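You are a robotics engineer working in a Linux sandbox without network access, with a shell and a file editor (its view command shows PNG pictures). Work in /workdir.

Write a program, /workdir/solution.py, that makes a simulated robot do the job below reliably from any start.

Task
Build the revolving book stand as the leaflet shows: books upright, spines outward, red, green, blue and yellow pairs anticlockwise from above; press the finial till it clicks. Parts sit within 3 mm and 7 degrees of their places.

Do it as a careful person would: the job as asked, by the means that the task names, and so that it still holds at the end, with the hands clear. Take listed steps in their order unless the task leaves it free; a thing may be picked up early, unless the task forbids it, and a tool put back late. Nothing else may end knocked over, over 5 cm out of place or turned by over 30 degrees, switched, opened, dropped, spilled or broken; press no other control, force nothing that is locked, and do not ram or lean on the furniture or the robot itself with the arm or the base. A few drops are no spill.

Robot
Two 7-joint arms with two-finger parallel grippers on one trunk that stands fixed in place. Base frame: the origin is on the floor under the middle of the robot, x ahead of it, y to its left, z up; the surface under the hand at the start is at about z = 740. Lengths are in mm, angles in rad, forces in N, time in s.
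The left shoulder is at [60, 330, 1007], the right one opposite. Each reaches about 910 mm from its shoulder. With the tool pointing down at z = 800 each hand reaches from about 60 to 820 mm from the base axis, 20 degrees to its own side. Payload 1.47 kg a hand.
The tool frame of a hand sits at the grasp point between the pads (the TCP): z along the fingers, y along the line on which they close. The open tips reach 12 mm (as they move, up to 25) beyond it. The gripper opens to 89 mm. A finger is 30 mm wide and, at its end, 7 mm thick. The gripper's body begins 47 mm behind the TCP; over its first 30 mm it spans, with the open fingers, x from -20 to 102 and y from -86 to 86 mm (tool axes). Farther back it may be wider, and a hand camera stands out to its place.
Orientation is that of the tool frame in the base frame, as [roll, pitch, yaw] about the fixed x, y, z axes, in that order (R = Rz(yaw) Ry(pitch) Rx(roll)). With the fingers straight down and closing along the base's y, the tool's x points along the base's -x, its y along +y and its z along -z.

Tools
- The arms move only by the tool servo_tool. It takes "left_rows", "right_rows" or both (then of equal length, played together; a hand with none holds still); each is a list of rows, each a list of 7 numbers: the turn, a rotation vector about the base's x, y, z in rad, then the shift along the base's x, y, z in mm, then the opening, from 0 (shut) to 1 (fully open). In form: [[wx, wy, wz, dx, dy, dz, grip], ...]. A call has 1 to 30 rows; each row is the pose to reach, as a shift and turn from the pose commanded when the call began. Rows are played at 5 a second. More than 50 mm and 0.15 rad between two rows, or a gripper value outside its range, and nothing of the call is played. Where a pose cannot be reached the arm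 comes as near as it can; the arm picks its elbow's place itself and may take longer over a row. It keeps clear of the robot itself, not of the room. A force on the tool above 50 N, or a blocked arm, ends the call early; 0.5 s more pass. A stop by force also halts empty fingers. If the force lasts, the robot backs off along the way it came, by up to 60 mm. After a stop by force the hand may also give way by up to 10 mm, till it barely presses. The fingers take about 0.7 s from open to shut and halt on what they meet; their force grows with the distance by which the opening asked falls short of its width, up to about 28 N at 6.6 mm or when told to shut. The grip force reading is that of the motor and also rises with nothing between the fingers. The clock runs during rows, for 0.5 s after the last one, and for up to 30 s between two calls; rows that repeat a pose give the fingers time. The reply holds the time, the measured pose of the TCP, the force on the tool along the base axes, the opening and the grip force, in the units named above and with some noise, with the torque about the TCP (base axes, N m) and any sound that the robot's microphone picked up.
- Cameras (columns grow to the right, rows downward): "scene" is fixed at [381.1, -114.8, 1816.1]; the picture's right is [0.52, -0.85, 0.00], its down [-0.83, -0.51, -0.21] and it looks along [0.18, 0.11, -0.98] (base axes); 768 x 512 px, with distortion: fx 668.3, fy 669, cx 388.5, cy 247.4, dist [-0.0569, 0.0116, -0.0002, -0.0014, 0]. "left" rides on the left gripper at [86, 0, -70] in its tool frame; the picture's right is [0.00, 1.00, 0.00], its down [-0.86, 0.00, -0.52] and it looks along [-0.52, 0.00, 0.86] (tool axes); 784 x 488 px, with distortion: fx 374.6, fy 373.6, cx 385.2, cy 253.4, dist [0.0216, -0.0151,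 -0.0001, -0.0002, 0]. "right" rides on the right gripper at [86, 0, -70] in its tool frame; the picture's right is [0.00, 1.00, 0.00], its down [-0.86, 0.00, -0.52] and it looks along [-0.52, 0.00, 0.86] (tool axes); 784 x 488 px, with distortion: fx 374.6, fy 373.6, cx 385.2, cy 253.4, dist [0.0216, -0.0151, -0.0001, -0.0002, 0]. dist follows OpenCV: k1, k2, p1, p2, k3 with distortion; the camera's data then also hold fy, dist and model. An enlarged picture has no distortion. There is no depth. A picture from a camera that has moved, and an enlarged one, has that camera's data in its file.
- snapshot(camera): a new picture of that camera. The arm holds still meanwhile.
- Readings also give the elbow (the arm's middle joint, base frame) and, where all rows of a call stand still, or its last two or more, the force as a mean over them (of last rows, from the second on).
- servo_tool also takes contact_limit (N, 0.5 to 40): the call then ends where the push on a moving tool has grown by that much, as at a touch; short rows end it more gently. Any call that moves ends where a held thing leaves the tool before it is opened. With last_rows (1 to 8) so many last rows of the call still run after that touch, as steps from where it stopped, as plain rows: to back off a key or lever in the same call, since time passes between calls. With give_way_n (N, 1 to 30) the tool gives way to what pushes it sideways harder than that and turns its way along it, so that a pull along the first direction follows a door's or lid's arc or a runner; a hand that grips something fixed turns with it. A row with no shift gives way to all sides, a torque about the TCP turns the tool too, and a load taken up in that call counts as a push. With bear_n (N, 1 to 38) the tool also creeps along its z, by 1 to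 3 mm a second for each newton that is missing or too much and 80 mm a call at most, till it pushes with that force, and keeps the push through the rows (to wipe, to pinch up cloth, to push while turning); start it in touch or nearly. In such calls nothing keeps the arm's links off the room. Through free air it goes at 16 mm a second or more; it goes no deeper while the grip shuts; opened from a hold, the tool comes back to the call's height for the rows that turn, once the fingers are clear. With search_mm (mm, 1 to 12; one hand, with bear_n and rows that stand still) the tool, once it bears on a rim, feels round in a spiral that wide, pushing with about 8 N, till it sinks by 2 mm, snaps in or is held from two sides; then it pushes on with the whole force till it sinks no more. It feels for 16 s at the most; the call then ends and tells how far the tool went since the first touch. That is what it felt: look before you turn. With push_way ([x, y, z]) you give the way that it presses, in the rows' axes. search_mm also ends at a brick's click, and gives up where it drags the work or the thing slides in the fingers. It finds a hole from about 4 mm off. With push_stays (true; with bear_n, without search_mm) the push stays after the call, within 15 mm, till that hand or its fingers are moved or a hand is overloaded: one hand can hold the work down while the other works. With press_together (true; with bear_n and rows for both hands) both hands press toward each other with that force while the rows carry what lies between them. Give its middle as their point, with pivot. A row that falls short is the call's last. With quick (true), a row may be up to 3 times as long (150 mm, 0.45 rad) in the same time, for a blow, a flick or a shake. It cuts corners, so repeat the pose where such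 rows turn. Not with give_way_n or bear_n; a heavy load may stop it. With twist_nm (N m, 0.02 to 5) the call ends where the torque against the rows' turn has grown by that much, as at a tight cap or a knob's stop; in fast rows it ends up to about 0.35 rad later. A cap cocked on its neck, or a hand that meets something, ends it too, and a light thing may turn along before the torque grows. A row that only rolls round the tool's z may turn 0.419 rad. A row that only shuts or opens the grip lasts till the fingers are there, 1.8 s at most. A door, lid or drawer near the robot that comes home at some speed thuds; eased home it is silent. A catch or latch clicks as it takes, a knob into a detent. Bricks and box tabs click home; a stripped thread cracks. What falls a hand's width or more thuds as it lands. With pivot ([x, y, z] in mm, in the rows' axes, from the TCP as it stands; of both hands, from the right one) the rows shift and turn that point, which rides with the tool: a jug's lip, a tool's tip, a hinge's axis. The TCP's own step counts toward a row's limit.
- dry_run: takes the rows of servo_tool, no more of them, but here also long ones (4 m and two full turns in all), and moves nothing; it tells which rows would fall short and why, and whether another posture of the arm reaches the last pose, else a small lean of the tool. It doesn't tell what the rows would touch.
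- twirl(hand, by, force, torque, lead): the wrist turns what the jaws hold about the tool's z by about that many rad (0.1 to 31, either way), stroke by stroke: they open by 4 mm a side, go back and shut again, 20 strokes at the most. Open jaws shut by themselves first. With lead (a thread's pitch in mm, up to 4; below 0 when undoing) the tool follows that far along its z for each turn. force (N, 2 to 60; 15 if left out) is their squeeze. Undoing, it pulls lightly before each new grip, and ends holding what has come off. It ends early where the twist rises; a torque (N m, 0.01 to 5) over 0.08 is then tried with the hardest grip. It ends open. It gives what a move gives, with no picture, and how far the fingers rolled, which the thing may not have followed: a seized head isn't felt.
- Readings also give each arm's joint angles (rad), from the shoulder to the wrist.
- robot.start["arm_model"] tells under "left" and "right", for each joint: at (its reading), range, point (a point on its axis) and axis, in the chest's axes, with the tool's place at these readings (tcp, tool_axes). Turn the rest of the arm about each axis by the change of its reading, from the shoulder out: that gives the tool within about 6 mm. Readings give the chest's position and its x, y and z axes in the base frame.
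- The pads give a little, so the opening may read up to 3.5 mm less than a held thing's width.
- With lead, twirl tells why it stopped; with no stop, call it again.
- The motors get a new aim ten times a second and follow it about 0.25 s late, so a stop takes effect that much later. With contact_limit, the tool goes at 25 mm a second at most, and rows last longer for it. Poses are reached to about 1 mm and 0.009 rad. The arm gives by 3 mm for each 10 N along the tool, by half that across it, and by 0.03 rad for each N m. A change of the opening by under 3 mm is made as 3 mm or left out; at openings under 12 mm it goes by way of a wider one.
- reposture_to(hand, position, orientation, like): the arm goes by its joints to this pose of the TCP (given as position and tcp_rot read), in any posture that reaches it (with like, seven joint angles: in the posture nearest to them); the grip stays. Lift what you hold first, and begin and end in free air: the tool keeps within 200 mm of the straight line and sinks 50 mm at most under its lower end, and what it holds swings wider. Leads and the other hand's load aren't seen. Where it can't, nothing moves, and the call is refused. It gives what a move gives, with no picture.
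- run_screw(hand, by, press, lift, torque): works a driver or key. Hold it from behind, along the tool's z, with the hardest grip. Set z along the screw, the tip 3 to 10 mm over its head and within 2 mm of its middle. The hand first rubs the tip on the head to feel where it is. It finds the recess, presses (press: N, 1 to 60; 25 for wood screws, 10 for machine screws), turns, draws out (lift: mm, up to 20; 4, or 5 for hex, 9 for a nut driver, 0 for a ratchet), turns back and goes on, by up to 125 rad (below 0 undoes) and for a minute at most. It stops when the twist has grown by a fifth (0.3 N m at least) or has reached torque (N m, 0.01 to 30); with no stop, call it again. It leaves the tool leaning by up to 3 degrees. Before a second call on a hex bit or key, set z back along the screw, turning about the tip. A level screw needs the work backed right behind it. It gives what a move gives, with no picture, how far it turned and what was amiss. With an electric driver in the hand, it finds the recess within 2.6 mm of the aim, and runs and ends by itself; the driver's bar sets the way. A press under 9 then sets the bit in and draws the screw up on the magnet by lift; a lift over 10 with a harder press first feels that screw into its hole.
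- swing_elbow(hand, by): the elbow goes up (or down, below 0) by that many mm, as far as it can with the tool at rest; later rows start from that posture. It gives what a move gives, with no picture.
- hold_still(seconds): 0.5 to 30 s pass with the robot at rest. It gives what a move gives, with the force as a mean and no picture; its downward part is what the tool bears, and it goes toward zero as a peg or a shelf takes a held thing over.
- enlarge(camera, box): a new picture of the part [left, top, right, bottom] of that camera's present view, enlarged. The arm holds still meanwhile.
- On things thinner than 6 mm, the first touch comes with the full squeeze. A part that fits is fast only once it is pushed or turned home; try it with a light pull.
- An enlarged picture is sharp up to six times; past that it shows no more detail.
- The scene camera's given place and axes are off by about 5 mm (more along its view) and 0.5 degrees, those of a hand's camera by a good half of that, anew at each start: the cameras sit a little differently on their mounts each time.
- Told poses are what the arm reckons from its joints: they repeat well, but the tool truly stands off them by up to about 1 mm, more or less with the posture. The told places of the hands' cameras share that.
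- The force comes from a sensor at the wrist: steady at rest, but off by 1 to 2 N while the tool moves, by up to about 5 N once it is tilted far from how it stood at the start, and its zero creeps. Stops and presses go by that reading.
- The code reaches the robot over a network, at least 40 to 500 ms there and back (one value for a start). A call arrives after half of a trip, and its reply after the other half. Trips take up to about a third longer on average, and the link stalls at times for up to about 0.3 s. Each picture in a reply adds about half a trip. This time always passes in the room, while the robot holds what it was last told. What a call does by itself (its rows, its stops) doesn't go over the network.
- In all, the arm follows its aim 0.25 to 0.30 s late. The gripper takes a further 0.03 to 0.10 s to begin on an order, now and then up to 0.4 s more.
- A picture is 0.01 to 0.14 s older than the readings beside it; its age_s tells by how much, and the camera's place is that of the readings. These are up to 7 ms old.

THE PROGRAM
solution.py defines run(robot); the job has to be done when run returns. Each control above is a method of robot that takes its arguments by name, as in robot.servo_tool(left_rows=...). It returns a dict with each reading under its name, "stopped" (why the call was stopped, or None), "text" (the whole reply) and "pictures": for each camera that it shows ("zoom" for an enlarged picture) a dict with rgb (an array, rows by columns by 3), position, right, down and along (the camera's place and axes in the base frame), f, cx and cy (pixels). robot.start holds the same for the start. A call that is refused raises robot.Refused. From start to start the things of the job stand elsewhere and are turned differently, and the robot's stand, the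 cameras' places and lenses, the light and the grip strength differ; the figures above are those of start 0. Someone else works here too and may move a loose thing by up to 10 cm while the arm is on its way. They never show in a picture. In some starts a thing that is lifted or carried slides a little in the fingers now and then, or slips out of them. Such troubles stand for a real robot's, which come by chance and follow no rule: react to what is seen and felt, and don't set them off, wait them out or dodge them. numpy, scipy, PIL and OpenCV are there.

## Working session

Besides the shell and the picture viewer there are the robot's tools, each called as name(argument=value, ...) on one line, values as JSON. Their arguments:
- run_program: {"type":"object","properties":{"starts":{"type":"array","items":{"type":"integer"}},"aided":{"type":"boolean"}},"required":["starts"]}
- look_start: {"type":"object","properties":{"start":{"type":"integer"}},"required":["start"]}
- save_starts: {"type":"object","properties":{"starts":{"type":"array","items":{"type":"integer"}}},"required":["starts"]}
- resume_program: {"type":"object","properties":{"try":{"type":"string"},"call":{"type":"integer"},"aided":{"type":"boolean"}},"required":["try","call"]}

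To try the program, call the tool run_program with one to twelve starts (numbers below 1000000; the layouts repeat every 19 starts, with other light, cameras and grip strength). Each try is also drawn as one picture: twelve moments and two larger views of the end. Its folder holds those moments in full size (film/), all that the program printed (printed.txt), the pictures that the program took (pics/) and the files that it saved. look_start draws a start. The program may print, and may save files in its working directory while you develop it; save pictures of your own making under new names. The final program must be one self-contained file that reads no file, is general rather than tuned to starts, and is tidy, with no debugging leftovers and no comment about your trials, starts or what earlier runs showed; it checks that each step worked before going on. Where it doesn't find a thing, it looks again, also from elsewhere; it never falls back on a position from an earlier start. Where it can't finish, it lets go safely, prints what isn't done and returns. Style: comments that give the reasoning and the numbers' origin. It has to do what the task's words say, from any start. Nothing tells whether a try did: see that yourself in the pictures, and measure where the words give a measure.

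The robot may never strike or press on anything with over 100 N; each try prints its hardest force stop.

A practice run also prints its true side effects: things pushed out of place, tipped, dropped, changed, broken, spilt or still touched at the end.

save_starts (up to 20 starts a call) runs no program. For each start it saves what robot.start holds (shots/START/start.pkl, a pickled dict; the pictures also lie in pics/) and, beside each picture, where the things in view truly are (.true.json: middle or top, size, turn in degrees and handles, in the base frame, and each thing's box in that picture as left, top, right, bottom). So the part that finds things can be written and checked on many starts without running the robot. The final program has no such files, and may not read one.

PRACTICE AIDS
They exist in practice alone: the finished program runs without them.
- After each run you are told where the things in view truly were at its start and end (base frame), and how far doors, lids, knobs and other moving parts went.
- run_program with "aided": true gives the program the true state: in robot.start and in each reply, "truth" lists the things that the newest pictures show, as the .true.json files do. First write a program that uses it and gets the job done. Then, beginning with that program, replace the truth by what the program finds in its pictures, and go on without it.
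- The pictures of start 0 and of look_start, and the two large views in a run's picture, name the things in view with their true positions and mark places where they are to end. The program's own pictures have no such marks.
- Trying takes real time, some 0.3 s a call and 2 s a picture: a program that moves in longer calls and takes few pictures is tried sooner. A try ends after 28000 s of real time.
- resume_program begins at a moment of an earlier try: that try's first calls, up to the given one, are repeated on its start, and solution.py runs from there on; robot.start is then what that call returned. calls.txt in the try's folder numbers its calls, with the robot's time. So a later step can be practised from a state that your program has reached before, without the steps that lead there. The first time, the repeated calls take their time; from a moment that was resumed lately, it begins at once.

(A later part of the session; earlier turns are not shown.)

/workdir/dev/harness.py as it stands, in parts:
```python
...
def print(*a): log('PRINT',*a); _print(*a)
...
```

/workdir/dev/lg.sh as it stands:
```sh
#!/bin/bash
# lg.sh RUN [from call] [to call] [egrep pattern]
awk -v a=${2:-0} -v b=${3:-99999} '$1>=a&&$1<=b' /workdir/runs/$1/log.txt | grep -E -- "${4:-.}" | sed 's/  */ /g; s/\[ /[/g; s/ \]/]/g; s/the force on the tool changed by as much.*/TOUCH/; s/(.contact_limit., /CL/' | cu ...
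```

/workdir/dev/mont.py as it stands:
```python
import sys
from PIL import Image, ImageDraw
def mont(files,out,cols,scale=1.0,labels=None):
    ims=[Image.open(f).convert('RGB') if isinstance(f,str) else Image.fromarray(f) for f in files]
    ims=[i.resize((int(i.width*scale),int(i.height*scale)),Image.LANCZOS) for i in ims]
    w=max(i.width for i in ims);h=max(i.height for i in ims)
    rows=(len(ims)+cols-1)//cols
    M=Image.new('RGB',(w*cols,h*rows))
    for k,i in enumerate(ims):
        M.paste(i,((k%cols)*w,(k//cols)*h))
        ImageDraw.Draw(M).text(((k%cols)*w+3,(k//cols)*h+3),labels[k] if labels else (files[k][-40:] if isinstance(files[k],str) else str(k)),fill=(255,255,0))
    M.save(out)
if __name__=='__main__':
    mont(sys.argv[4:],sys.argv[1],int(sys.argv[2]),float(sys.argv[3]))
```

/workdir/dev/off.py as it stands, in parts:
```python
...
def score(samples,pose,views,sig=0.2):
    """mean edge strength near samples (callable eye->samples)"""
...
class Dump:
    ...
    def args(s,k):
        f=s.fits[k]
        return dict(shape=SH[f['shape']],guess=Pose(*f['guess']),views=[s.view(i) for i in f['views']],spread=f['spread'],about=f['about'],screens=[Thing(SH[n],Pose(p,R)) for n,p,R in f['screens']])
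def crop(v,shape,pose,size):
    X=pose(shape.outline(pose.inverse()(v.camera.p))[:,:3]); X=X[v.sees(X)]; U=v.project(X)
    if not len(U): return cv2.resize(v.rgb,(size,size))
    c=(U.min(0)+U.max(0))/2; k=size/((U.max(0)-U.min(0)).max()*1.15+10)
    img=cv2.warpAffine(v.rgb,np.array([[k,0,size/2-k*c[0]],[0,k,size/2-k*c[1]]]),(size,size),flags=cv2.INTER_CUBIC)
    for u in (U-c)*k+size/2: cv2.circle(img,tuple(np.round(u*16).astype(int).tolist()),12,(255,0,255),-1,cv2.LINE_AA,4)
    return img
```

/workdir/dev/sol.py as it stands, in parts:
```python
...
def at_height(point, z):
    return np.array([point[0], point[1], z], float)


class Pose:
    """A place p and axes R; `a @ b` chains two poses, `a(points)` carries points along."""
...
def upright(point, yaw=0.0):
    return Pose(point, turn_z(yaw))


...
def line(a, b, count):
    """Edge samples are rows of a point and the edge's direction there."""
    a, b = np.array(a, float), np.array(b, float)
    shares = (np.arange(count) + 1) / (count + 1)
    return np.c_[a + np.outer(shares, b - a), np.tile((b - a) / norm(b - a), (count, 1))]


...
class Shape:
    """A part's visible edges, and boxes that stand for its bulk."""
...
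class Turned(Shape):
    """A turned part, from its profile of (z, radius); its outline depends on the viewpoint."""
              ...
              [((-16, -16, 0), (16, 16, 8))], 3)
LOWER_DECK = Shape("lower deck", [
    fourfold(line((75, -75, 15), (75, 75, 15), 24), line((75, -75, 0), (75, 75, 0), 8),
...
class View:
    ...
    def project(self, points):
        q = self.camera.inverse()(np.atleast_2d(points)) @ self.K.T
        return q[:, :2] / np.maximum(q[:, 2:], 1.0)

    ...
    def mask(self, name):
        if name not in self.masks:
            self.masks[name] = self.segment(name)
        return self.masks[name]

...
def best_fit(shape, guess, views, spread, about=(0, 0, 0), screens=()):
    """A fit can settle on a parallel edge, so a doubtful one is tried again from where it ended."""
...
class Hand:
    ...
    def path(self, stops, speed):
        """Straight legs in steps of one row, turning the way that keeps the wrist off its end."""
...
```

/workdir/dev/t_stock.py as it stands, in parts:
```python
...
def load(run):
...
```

```bash
cd /workdir; W=110 dev/lg.sh 010_start11 80 240 'fit#.* partition \[[0-9]+(, [0-9]+)?\] ' | cut -d' ' -f1,3,5-12 | tr '\n' '|'; echo;  W=110 dev/lg.sh 010_start2 190 330 'fit#.* (post|book|lower deck) \[[0-9]+(, [0-9]+)?\] ' | sed 's/ yaw.*//; s/lower deck/D/; s/fit//' | cut -d' ' -f3-12 | tr '\n' '|'
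```

```text
82 fit#148 [27] s=0.72 [442.88 110.7 748.03] yaw 92.12 lean|84 fit#149 [27, 28] s=0.78 [442.51 111.13 748.67] yaw 92.18|93 fit#151 [30] s=0.79 [508.11 -89.15 797.01] yaw -0.20 lean|93 fit#152 [30] s=0.74 [510.66 -89.12 798.09] yaw -0.15 lean|104 fit#154 [32] s=0.92 [504.01 -87.69 770.64] yaw -0.10 lean|106 fit#155 [33] s=0.79 [400.78 109.21 747.61] yaw 92.43 lean|108 fit#156 [33, 34] s=0.80 [400.7 109.15 747.47] yaw 92.23|118 fit#158 [36] s=0.85 [474.47 -26.43 797.04] yaw -89.70 lean|118 fit#159 [36] s=0.91 [474.51 -26.27 795.43] yaw -89.95 lean|125 fit#161 [38] s=0.62 [472.78 -31.66 772.87] yaw -90.62 lean|127 fit#162 [39] s=0.25 [400.59 -295.39 752.35] yaw 90.45 lean|138 fit#212 [44] s=0.73 [358.45 107.1 748.88] yaw 92.03 lean|140 fit#213 [44, 45] s=0.85 [358.82 107.67 747.46] yaw 92.21|149 fit#215 [47] s=0.95 [411.57 -60. 797.64] yaw -1.06 lean|149 fit#216 [47] s=0.93 [411.38 -60. 797.87] yaw -1.11 lean|160 fit#218 [49] s=0.93 [415.65 -60.6 771.67] yaw -0.50 lean|162 fit#219 [50] s=0.26 [384.76 -298.16 748.86] yaw 92.74 lean|173 fit#269 [55] s=0.29 [375.92 -327.71 746.06] yaw 89.94 lean|184 fit#318 [60] s=0.23 [398.98 -310.03 759.4] yaw 90.15 lean|195 fit#366 [65] s=0.74 [484.23 112.39 748.53] yaw 92.08 lean|197 fit#367 [65, 66] s=0.77 [484.54 112.58 747.88] yaw 92.80|207 fit#369 [68] s=0.89 [445.42 -122.3 797.28] yaw 89.16 lean|207 fit#370 [68] s=0.75 [445.13 -125.03 796.13] yaw 90.06 lean|218 fit#372 [70] s=0.58 [447.07 -117.69 772.58] yaw 89.10 lean|
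#134 post [60] s=0.82 [347.33 -174.74 754.47]|#135 post [60, 61] s=0.73 [348.93 -174.84 750.77]|#136 D [62] s=0.93 [487.41 -44.41 765.66]|#137 post [63] s=0.63 [558.99 27.48 798.04]|#138 post [63] s=0.57 [558.64 27.57 797.65]|#139 D [64] s=0.93 [487.36 -44.77 765.73]|#140 post [65] s=0.65 [552.98 20.06 772.76]|#141 post [66] s=0.70 [339.31 -230.57 753.98]|#142 post [66, 67] s=0.59 [337.84 -229.7 751.36]|#143 D [68] s=0.94 [487.7 -44.49 765.44]|#144 post [69] s=0.79 [415.1 27.52 796.42]|#145 post [69] s=0.77 [415.02 27.64 796.56]|#146 D [70] s=0.91 [487.97 -44.66 765.51]|#147 post [71] s=0.64 [423.24 20.69 773.24]|#148 post [72] s=0.78 [325.5 -282.79 753.99]|#149 post [72, 73] s=0.66 [325.97 -283.72 751.08]|#150 D [74] s=0.94 [488.61 -44.57 765.69]|#151 post [75] s=0.61 [416.3 -115.37 797.57]|#152 post [75] s=0.61 [415.96 -116.26 799.86]|#153 D [76] s=0.98 [488.42 -44.69 765.76]|#154 post [77] s=0.70 [423.59 -109.19 773.56]|#155 post [78] s=0.83 [312.94 -339.83 754.]|#156 post [78, 79] s=0.70 [314.27 -339.59 750.66]|#157 D [80] s=0.89 [488.73 -43.68 766.16]|#158 post [81] s=0.58 [560.58 -115.63 797.76]|#159 post [81] s=0.60 [560.55 -115.63 797.54]|#160 D [82] s=0.78 [488.81 -43.81 766.26]|#161 post [83] s=0.64 [554.12 -108. 773.54]|#162 book [84] s=0.86 [508.46 -264.59 745.61]|#163 book [84, 85] s=0.91 [508.78 -264.83 746.84]|#164 book [86] s=0.86 [421.68 -51.82 920.82]|#165 book [86] s=0.83 [422.21 -51.64 921.]|#166 D [87] s=0.96 [488.32 -43.35 766.]|#167 D [88] s=0.87 [488.59 -43.65 765.57]|#168 book [88] s=0.87 [422.32 -51.56 780.46]|#169 D [89] s=0.92 [489.11 -43.66 765.54]|#170 book [89] s=0.80 [444.83 -51.87 780.57]|#171 book [90] s=0.84 [375.17 -434.21 737.37]|#172 book [90, 91] s=0.81 [375.17 -434.12 737.44]|#185 book [96] s=0.85 [375.4 -434.17 737.33]|#186 book [96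, 97] s=0.82 [376.03 -433.77 739.91]|
```

```bash
cd /workdir/dev; export OMP_NUM_THREADS=1 OPENBLAS_NUM_THREADS=1; cat > t_c.py <<'P'
from off import *
def descend(mk,x,data,steps=(.5,.25,.12),spread=None):
    x=np.array(x,float)
    for st in steps:
        S=mk(x)
        for d in data:
            f=best_fit(S,d[0],d[1],spread); d[0]=f.pose; print('%.2f'%f.support,end=' ')
        cost=lambda x:(lambda S:np.mean([score(S.outline,p,V,.12) for p,V in data]))(mk(x))
        c=cost(x)
        for i in range(len(x)):
            for sg in (1,-1):
                moved=False
                for _ in range(4):
                    y=x.copy(); y[i]+=sg*st; cy=cost(y)
                    if cy<=c: break
                    x,c,moved=y,cy,True
                if moved: break
        print(x,round(c,3),flush=True)
    return x
def get(ids,levels):
    data=[]
    for run,k in ids:
        D=Dump(run); p=Pose(*D.fits[k]['pose']); a=D.args(k)
        data.append([upright(at_height(p.p,min(levels,key=lambda z:abs(z-p.p[2]))-.25),p.yaw),a['views']])
    return data
if sys.argv[1]=='post':
    def mk(x):
        r,z0,z1,zt,rt,rb,rn,rp=x
        return Turned("post",[(0,2),(4,3.9),(z0,3.9),(z0+.01,r),(16,r),(19,4.8),(22,6.3),(26,rn),(42,rb),(54,rb),(70,rn),(75,6.3),(79,4.8),(81,r),(z1,r),(z1+.01,rp),(94,rp),(zt,rt)],[(z0+.01,r,30),(z1,r,36),(zt,rt,16)],[((-6.5,-6.5,0),(6.5,6.5,98))])
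    data=get([('010_start2',135),('010_start2',149),('010_start2',156)],[750]); x=descend(mk,[6.7,8,89,98,2.1,6.1,4.7,3.9],data,spread=[1,1,.01,.002,.002,0])
else:
    def mk(x):
        hy,xf,xs,zt,py,pf,ps,pz,cy=x
        return Shape("book",[*[line((xf,y,z),(21,y,z),10) for y in (-hy,hy) for z in (0.3,zt)],
         *[line((a,y,0),(a,y,70),8) for a,y in ((xf,-hy),(xf,hy),(xs-.5,-cy),(xs-.5,cy))],
         *[line((xs,-11,z),(xs,11,z),10) for z in (0.5,zt-.3)],
         *[line((pf,y,zt),(ps,y,zt),14) for y in (-py,py)],
         *[line((a,-10,pz),(a,10,pz),10) for a in (pf,ps)]],[((-24.3,-11.4,0),(24.3,11.4,68.5))])
    D=Dump('010_start11'); ks=[k for k,f in enumerate(D.fits) if f['shape']=='book' and len(f['views'])==2]
    data=get([('010_start2',163),('010_start2',172),('010_start11',ks[0]),('010_start11',ks[1])],[740,748]); x=descend(mk,[12,-25,25,69.5,10,-23.8,21.4,69,11.4],data,spread=[1,1,.01,.001,.001,.02])
mont([crop(v,mk(x),p,390) for p,V in data[:2] for v in V],sys.argv[1]+'.png',4)
P
python3 t_c.py post > p.txt & python3 t_c.py book; wait; cat p.txt; python3 - <<'P'
import sys; sys.path.insert(0,'/workdir/dev')
from t_stock import *
out=[]
for run in ('010_start0','010_start11'):
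    b,T=load(run); v=b.overviews['left'][1]
    c=v.project([t['centre'] for t in T if t['name']=='partition'][1])[0].astype(int); sl=np.s_[max(c[1]-110,0):max(c[1]-110,0)+195,c[0]-100:c[0]+95]
    hsv=cv2.cvtColor((v.smooth*v.hand.balance).astype(np.float32),cv2.COLOR_RGB2HSV)
    out+=[cv2.resize(v.rgb[sl],None,fx=2,fy=2),cv2.resize(np.uint8(np.dstack([v.mask('pale'),v.mask('pale')*(hsv[...,1]>.25),hsv[...,2]>200])*255)[sl],None,fx=2,fy=2)]
mont(out,'c.png',4); mont(['post.png','book.png','c.png'],'a.png',1)
P
```

```text
0.78 0.68 0.67 0.77 [ 12.  -25.   25.   69.5  10.  -23.8  21.9  69.   11.4] 0.443
0.81 0.69 0.73 0.83 [ 12.   -25.    25.    69.25   9.75 -23.8   21.9   69.25  11.4 ] 0.466
0.85 0.76 0.86 0.87 [ 12.   -25.    24.88  69.37   9.75 -23.8   21.9   69.37  11.4 ] 0.503Traceback (most recent call last):
  File "/workdir/dev/t_c.py", line 30, in <module>
    data=get([('010_start2',135),('010_start2',149),('010_start2',156)],[750]); x=descend(mk,[6.7,8,89,98,2.1,6.1,4.7,3.9],data,spread=[1,1,.01,.002,.002,0])
                                                                                  ~~~~~~~^^^^^^^^^^^^^^^^^^^^^^^^^^^^^^^^^^^^^^^^^^^^^^^^^^^^^^^^^^^^^^^^^^^^
  File "/workdir/dev/t_c.py", line 5, in descend
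    S=mk(x)
  File "/workdir/dev/t_c.py", line 29, in mk
    return Turned("post",[(0,2),(4,3.9),(z0,3.9),(z0+.01,r),(16,r),(19,4.8),(22,6.3),(26,rn),(42,rb),(54,rb),(70,rn),(75,6.3),(79,4.8),(81,r),(z1,r),(z1+.01,rp),(94,rp),(zt,rt)],[(z0+.01,r,30),(z1,r,36),(zt,rt,16)],[((-6.5,-6.5,0),(6.5,6.5,98))])
TypeError: Turned.__init__() missing 1 required positional argument: 'spacing'
Traceback (most recent call last):
  File "<stdin>", line 9, in <module>
  File "/workdir/dev/mont.py", line 4, in mont
    ims=[Image.open(f).convert('RGB') if isinstance(f,str) else Image.fromarray(f) for f in files]
         ~~~~~~~~~~^^^
FileNotFoundError: [Errno 2] No such file or directory: 'post.png'
```

View /workdir/dev/a.png

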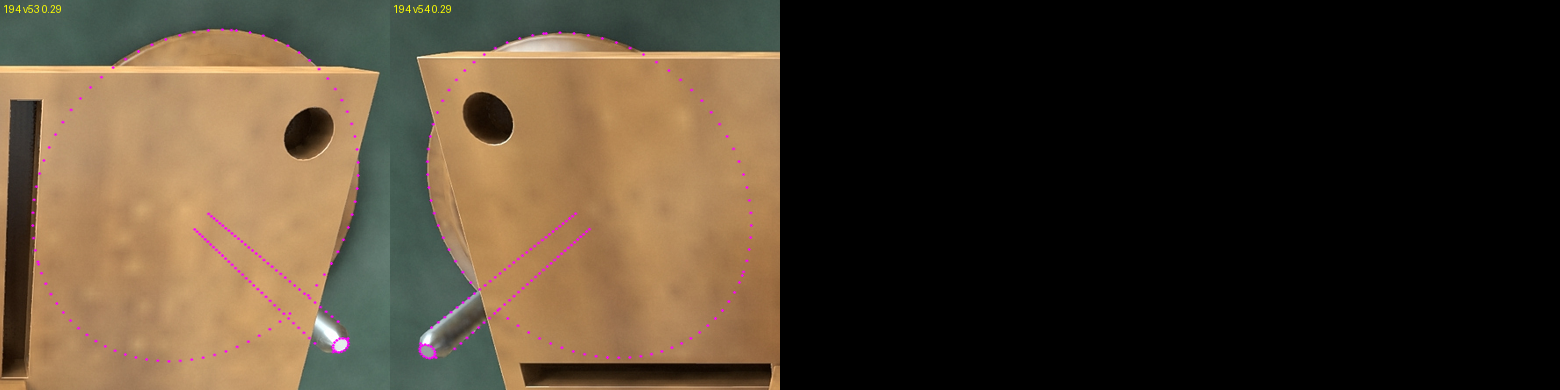

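```bash
cd /workdir/dev; export OMP_NUM_THREADS=1 OPENBLAS_NUM_THREADS=1; sed -i 's/(6.5,6.5,98))\])/(6.5,6.5,98))],2.5)/' t_c.py; python3 t_c.py post; python3 mont.py a.png 1 1 post.png book.png c.png
```

```text
0.74 0.57 0.73 [ 6.7  8.  89.  98.   2.1  6.1  4.7  3.9] 0.362
0.74 0.57 0.73 [ 6.7   8.   89.   98.25  2.1   6.1   4.7   3.9 ] 0.366
0.76 0.59 0.72 [ 6.7   8.   89.12 98.25  2.22  6.22  4.7   3.9 ] 0.387
```

View /workdir/dev/a.png

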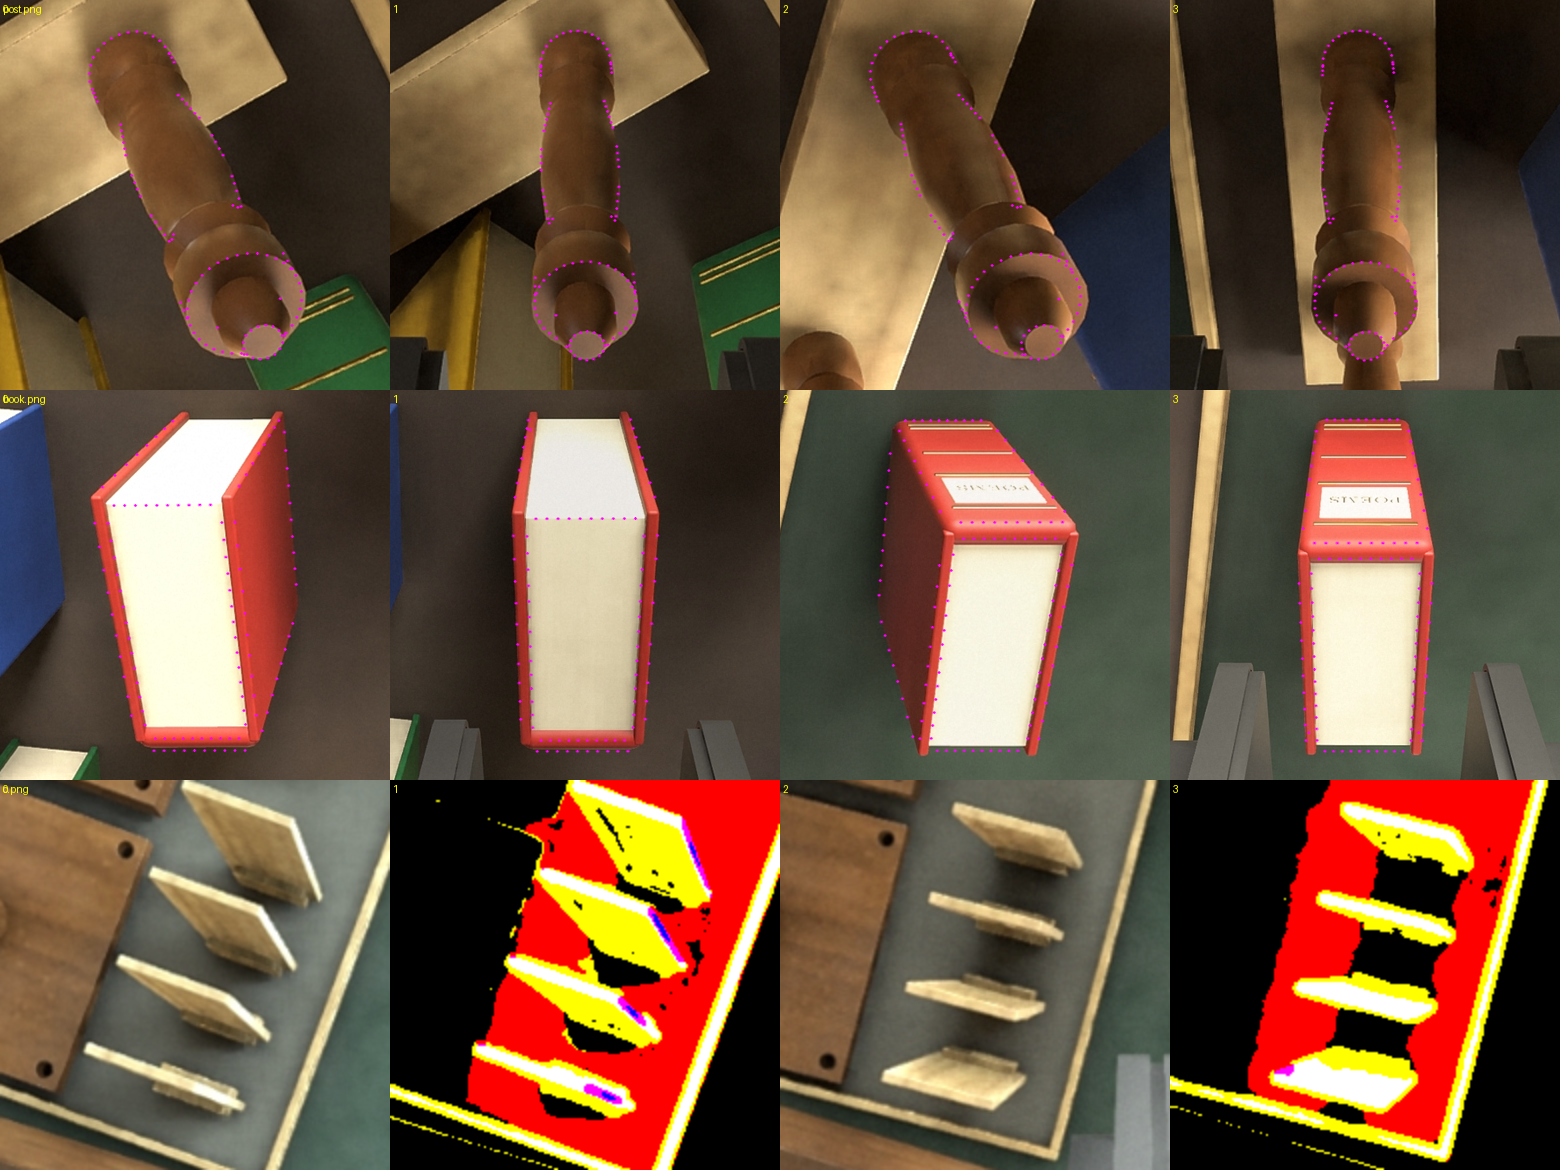

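```bash
cd /workdir && wc -l src/*.py dev/*.py dev/*.sh && cat src/10_base.py src/12_shapes.py
```

```text
    89 src/10_base.py
   165 src/12_shapes.py
   208 src/14_view.py
   178 src/16_find.py
   177 src/20_hand.py
   226 src/30_bench.py
   340 src/40_job.py
     2 dev/_cfg.py
    36 dev/base0.py
    14 dev/collect.py
    27 dev/cols.py
    49 dev/drive.py
    73 dev/exp1.py
    19 dev/exp2.py
    39 dev/harness.py
    18 dev/leaf.py
    37 dev/meas1.py
    14 dev/mont.py
    46 dev/off.py
     8 dev/ov.py
     6 dev/show.py
  1395 dev/sol.py
    11 dev/t_b.py
    41 dev/t_c.py
    18 dev/t_cal.py
    15 dev/t_find.py
    12 dev/t_fit.py
    26 dev/t_stock.py
    47 dev/vis0.py
     8 dev/go.sh
     3 dev/lg.sh
    10 dev/mk.sh
  3357 total
"""Builds the revolving book stand in the leaflet's order."""
import itertools
from functools import partial

import cv2
import numpy as np
from scipy import ndimage
from scipy.spatial import cKDTree
from scipy.spatial.transform import Rotation

PI = np.pi
UP = np.array([0.0, 0.0, 1.0])
TABLE = 740.0
TRAY = 748.0
FULL_OPENING = 89.0
SHOULDER = {"left": np.array([60.0, 330.0, 1007.0]), "right": np.array([60.0, -330.0, 1007.0])}
CAMERA_TILT = 0.543


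class Trouble(Exception):
    """A step did not work out."""


def turn(vector):
    return Rotation.from_rotvec(np.array(vector, float)).as_matrix()


def turn_z(angle):
    c, s = np.cos(angle), np.sin(angle)
    return np.array([[c, -s, 0.0], [s, c, 0.0], [0.0, 0.0, 1.0]])


def turn_vector(matrix):
    return Rotation.from_matrix(matrix).as_rotvec()


def wrap(angle, period=2 * PI):
    return (angle + period / 2) % period - period / 2


def norm(vector):
    return float(np.linalg.norm(vector))


def at_height(point, z):
    return np.array([point[0], point[1], z], float)


class Pose:
    """A place p and axes R; `a @ b` chains two poses, `a(points)` carries points along."""

    def __init__(self, p=(0, 0, 0), R=np.eye(3)):
        self.p, self.R = np.array(p, float), np.array(R, float)

    def __call__(self, points):
        return np.asarray(points, float) @ self.R.T + self.p

    def __matmul__(self, other):
        return Pose(self(other.p), self.R @ other.R)

    def inverse(self):
        return Pose(-self.p @ self.R, self.R.T)

    def shifted(self, by):
        return Pose(self.p + by, self.R)

    @property
    def yaw(self):
        """Taken from the y axis, which stays level when a hand tilts about its closing line."""
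        return float(np.arctan2(-self.R[0, 1], self.R[1, 1]))


def upright(point, yaw=0.0):
    return Pose(point, turn_z(yaw))


def tool_pose(point, heading, tilt=0.0):
    """Fingers down with the camera on the side `heading`; `tilt` swings the tips to that side."""
    return Pose(point, turn_z(heading) @ np.diag([1.0, -1.0, -1.0]) @ turn([0, tilt, 0]))


def heading_of(tool):
    return wrap(tool.yaw + PI)


def tip_reach(opening):
    """How far the tips stand beyond the TCP: they swing on 55 mm links, from 25 mm at an
    opening of 18 mm to 12 mm when fully open."""
    return np.sqrt(55.0 ** 2 - ((opening - 18.0) / 2) ** 2) - 30.0
# ---------------------------------------------------------------------------------------------
# Shapes. Sizes were measured in enlarged hand-camera pictures of the kit. Each part's frame
# lies in the middle of its underside with z up.
# ---------------------------------------------------------------------------------------------

FOOT_HEIGHT, SPINDLE_HEIGHT, RING_HEIGHT = 18.0, 156.0, 8.0
PLATE, STOREY, TOP_PLATE, BOSS = 15.0, 80.0, 8.0, 14.0
HOLE_AT, SLOT_AT, SLOT_DEPTH, PIN_DEPTH = 65.0, (44.0, -13.5), 9.0, 9.0
DECK_SEAT = TABLE + FOOT_HEIGHT + RING_HEIGHT
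SPINDLE_TOP = TABLE + SPINDLE_HEIGHT


def line(a, b, count):
    """Edge samples are rows of a point and the edge's direction there."""
    a, b = np.array(a, float), np.array(b, float)
    shares = (np.arange(count) + 1) / (count + 1)
    return np.c_[a + np.outer(shares, b - a), np.tile((b - a) / norm(b - a), (count, 1))]


def circle(centre, radius, count):
    a = np.arange(count) * 2 * PI / count
    return np.c_[centre + radius * np.c_[np.cos(a), np.sin(a), 0 * a], -np.sin(a), np.cos(a), 0 * a]


def fourfold(*samples):
    rows = np.vstack(samples).reshape(-1, 3)
    return np.vstack([(rows @ turn_z(k * PI / 2).T).reshape(-1, 6) for k in range(4)])


def box_corners(box):
    return np.array(list(itertools.product(*zip(*box))), float)


def box_edges(box, spacing):
    return np.vstack([line(a, b, max(8, int(norm(b - a) / spacing)))
                      for a, b in itertools.combinations(box_corners(box), 2) if (a != b).sum() == 1])


def behind_boxes(points, eye, boxes):
    """Which points a box hides. Boxes are shrunk by 0.3 mm so as not to hide their own edges."""
    hidden = np.zeros(len(points), bool)
    way = eye - points + 1e-9
    for low, high in boxes:
        a, b = (np.add(low, 0.3) - points) / way, (np.add(high, -0.3) - points) / way
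        enter, leave = np.minimum(a, b).max(1), np.maximum(a, b).min(1)
        hidden |= (enter < leave) & (leave > 0) & (enter < 1)
    return hidden


class Shape:
    """A part's visible edges, and boxes that stand for its bulk."""

    def __init__(self, name, edges, boxes):
        self.name, self.edges, self.boxes = name, np.vstack(edges), boxes
        self.height = max(high[2] for _, high in boxes)
        self.cloud = np.vstack([
            list(itertools.product(*[np.linspace(a, b, int((b - a) / 7) + 2) for a, b in zip(*box)]))
            for box in boxes])

    def outline(self, eye):
        return self.edges[~behind_boxes(self.edges[:, :3], eye, self.boxes)]


class Turned(Shape):
    """A turned part, from its profile of (z, radius); its outline depends on the viewpoint."""

    def __init__(self, name, profile, rims, boxes, spacing):
        super().__init__(name, [circle((0, 0, z), r, count) for z, r, count in rims], boxes)
        self.profile = np.array(profile, float)
        self.flank = np.vstack([line((r0, 0, z0), (r1, 0, z1), max(1, int((z1 - z0) / spacing)))
                                for (z0, r0), (z1, r1) in zip(profile, profile[1:]) if z1 - z0 > 1])

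    def outline(self, eye):
        r, _, z, dr, _, dz = self.flank.T
        grazing = (r + dr / dz * (eye[2] - z)) / (np.hypot(eye[0], eye[1]) + 1e-9)
        samples = [self.edges]
        for side in (1, -1):
            a = np.arctan2(eye[1], eye[0]) + side * np.arccos(np.clip(grazing, -1, 1))
            c, s = np.cos(a), np.sin(a)
            samples.append(np.c_[r * c, r * s, z, dr * c, dr * s, dz][abs(grazing) < 1])
        samples = np.vstack(samples)
        way = eye - samples[:, :3]
        way /= np.linalg.norm(way, axis=1, keepdims=True)
        ray = samples[:, None, :3] + np.geomspace(0.7, 150, 40)[:, None] * way[:, None]
        bulk = np.interp(ray[..., 2], *self.profile.T, left=0, right=0)
        return samples[~(np.hypot(ray[..., 0], ray[..., 1]) < bulk - 0.1).any(1)]


FOOT = Turned("foot", [(0, 70), (7.5, 70), (18, 55.5), (18.01, 4), (151, 4), (156, 2)],
              [(7.5, 70, 80), (156, 2, 16)],
              [((-x, -y, 0), (x, y, 13)) for x, y in ((69, 17), (61, 37), (50, 50), (37, 61), (17, 69))]
              + [((-4, -4, 13), (4, 4, 156))], 4)
RING = Turned("bearing ring", [(0, 18), (8, 18)], [(0, 18, 40), (8, 18, 60), (8, 4.4, 30)],
              [((-16, -16, 0), (16, 16, 8))], 3)
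LOWER_DECK = Shape("lower deck", [
    fourfold(line((75, -75, 15), (75, 75, 15), 24), line((75, -75, 0), (75, 75, 0), 8),
             circle((HOLE_AT, HOLE_AT, 15), 4.25, 16),
             line((18, -10.75, 15), (70, -10.75, 15), 10), line((18, -16.25, 15), (70, -16.25, 15), 10),
             line((15.5, -15.5, 95), (15.5, 15.5, 95), 8)),
    circle((0, 0, 95), 4.55, 24)],
    [((-75, -75, 0), (75, 75, 15)), ((-15.5, -15.5, 15), (15.5, 15.5, 95))])
TOP_DECK = Shape("top deck", [
    fourfold(line((75, -75, 8), (75, 75, 8), 24), line((75, -75, 0), (75, 75, 0), 8),
             circle((HOLE_AT, HOLE_AT, 8), 4.75, 20)),
    circle((0, 0, 22), 18, 30), circle((0, 0, 22), 4.4, 24)],
    [((-75, -75, 0), (75, 75, 8)), ((-13, -13, 8), (13, 13, 22))])
PARTITION_BOX = ((-25.85, -2.45, 0.1), (25.85, 2.45, 88.9))
PARTITION = Shape("partition", [box_edges(PARTITION_BOX, 5)], [PARTITION_BOX])
POST = Turned("post", [(0, 2), (4, 3.9), (9, 3.9), (9.01, 6.6), (17, 6.6), (19, 4.8), (22, 6.3),
                       (26, 4.6), (42, 6.1), (54, 6.1), (70, 4.7), (75, 6.3), (79, 4.8), (81, 6.6),
                       (89, 6.6), (89.01, 3.9), (94, 3.9), (98, 2)],
              [(9.01, 6.6, 30), (89, 6.6, 36), (98, 2.1, 16)], [((-6.5, -6.5, 0), (6.5, 6.5, 98))], 2.5)
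FINIAL = Turned("finial", [(0, 11), (13, 11), (15.5, 5.8), (21, 9.7), (24, 9.9), (31, 4)],
                [(0, 11, 40), (0, 4.2, 20), (13, 11, 40), (31, 4, 12)], [((-10, -10, 0), (10, 10, 31))], 1.2)
# A book's spine faces its +x. The block of pages lies a little inside the covers.
BOOK = Shape("book", [
    *[line((-25, y, z), (23, y, z), 10) for y in (-12, 12) for z in (0, 69.5)],
    *[line((x, y, 0), (x, y, 70), 8) for x, y in ((-25, -12), (-25, 12), (24.4, -11.4), (24.4, 11.4))],
    *[line((25, -11, z), (25, 11, z), 10) for z in (0.5, 69.3)],
    *[line((-23.8, y, 69.5), (21.4, y, 69.5), 14) for y in (-10, 10)],
    *[line((x, -10, 69), (x, 10, 69), 10) for x in (-23.8, 21.4)]],
    [((-24.5, -11.6, 0), (24.5, 11.6, 69))])


def gripper_boxes(opening):
    """The gripper's bulk in the tool frame, as one hand's camera shows the other hand."""
    gap, tip = opening / 2, tip_reach(opening)
    finger = [((-15, gap, tip - 42), (15, gap + 6.5, tip)),              # the thin end
              ((-15, gap, tip - 52), (15, gap + 15, tip - 7.5)),         # the rib on its back
              ((-15, gap, tip - 55), (15, gap + 20, tip - 41)),
              ((-15, gap + 3, tip - 75), (15, gap + 36, tip - 52)),
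              ((-15, gap + 20, tip - 85), (15, min(gap + 60, 86), tip - 62))]
    mirrored = [((low[0], -high[1], low[2]), (high[0], -low[1], high[2])) for low, high in finger]
    return finger + mirrored + [((-28, -60, -85), (28, 60, -47)), ((-53, -55, -250), (42, 55, -83)),
                                ((74, -16, -100), (110, 16, -58)), ((30, -10, -130), (90, 10, -80))]


def clearance(points, tool, opening):
    """The gap between the gripper and the nearest of these points."""
    q = tool.inverse()(points)
    return min(np.linalg.norm(np.maximum(np.maximum(low - q, q - high), 0), axis=1).min()
               for low, high in gripper_boxes(opening))


class Thing:
    """A part and where it was last seen or put."""

    def __init__(self, shape, pose, colour=None):
        self.shape, self.pose, self.colour = shape, pose, colour
        self.seat = None    # its pose on the lower deck, once it is there

    @property
    def cloud(self):
        return self.pose(self.shape.cloud)

    @property
    def middle(self):
        return self.pose(UP * self.shape.height / 2)

    @property
    def stands(self):
        return self.pose.R[2, 2] > 0.9

    def __str__(self):
        return f"{self.colour} {self.shape.name}" if self.colour else self.shape.name
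```

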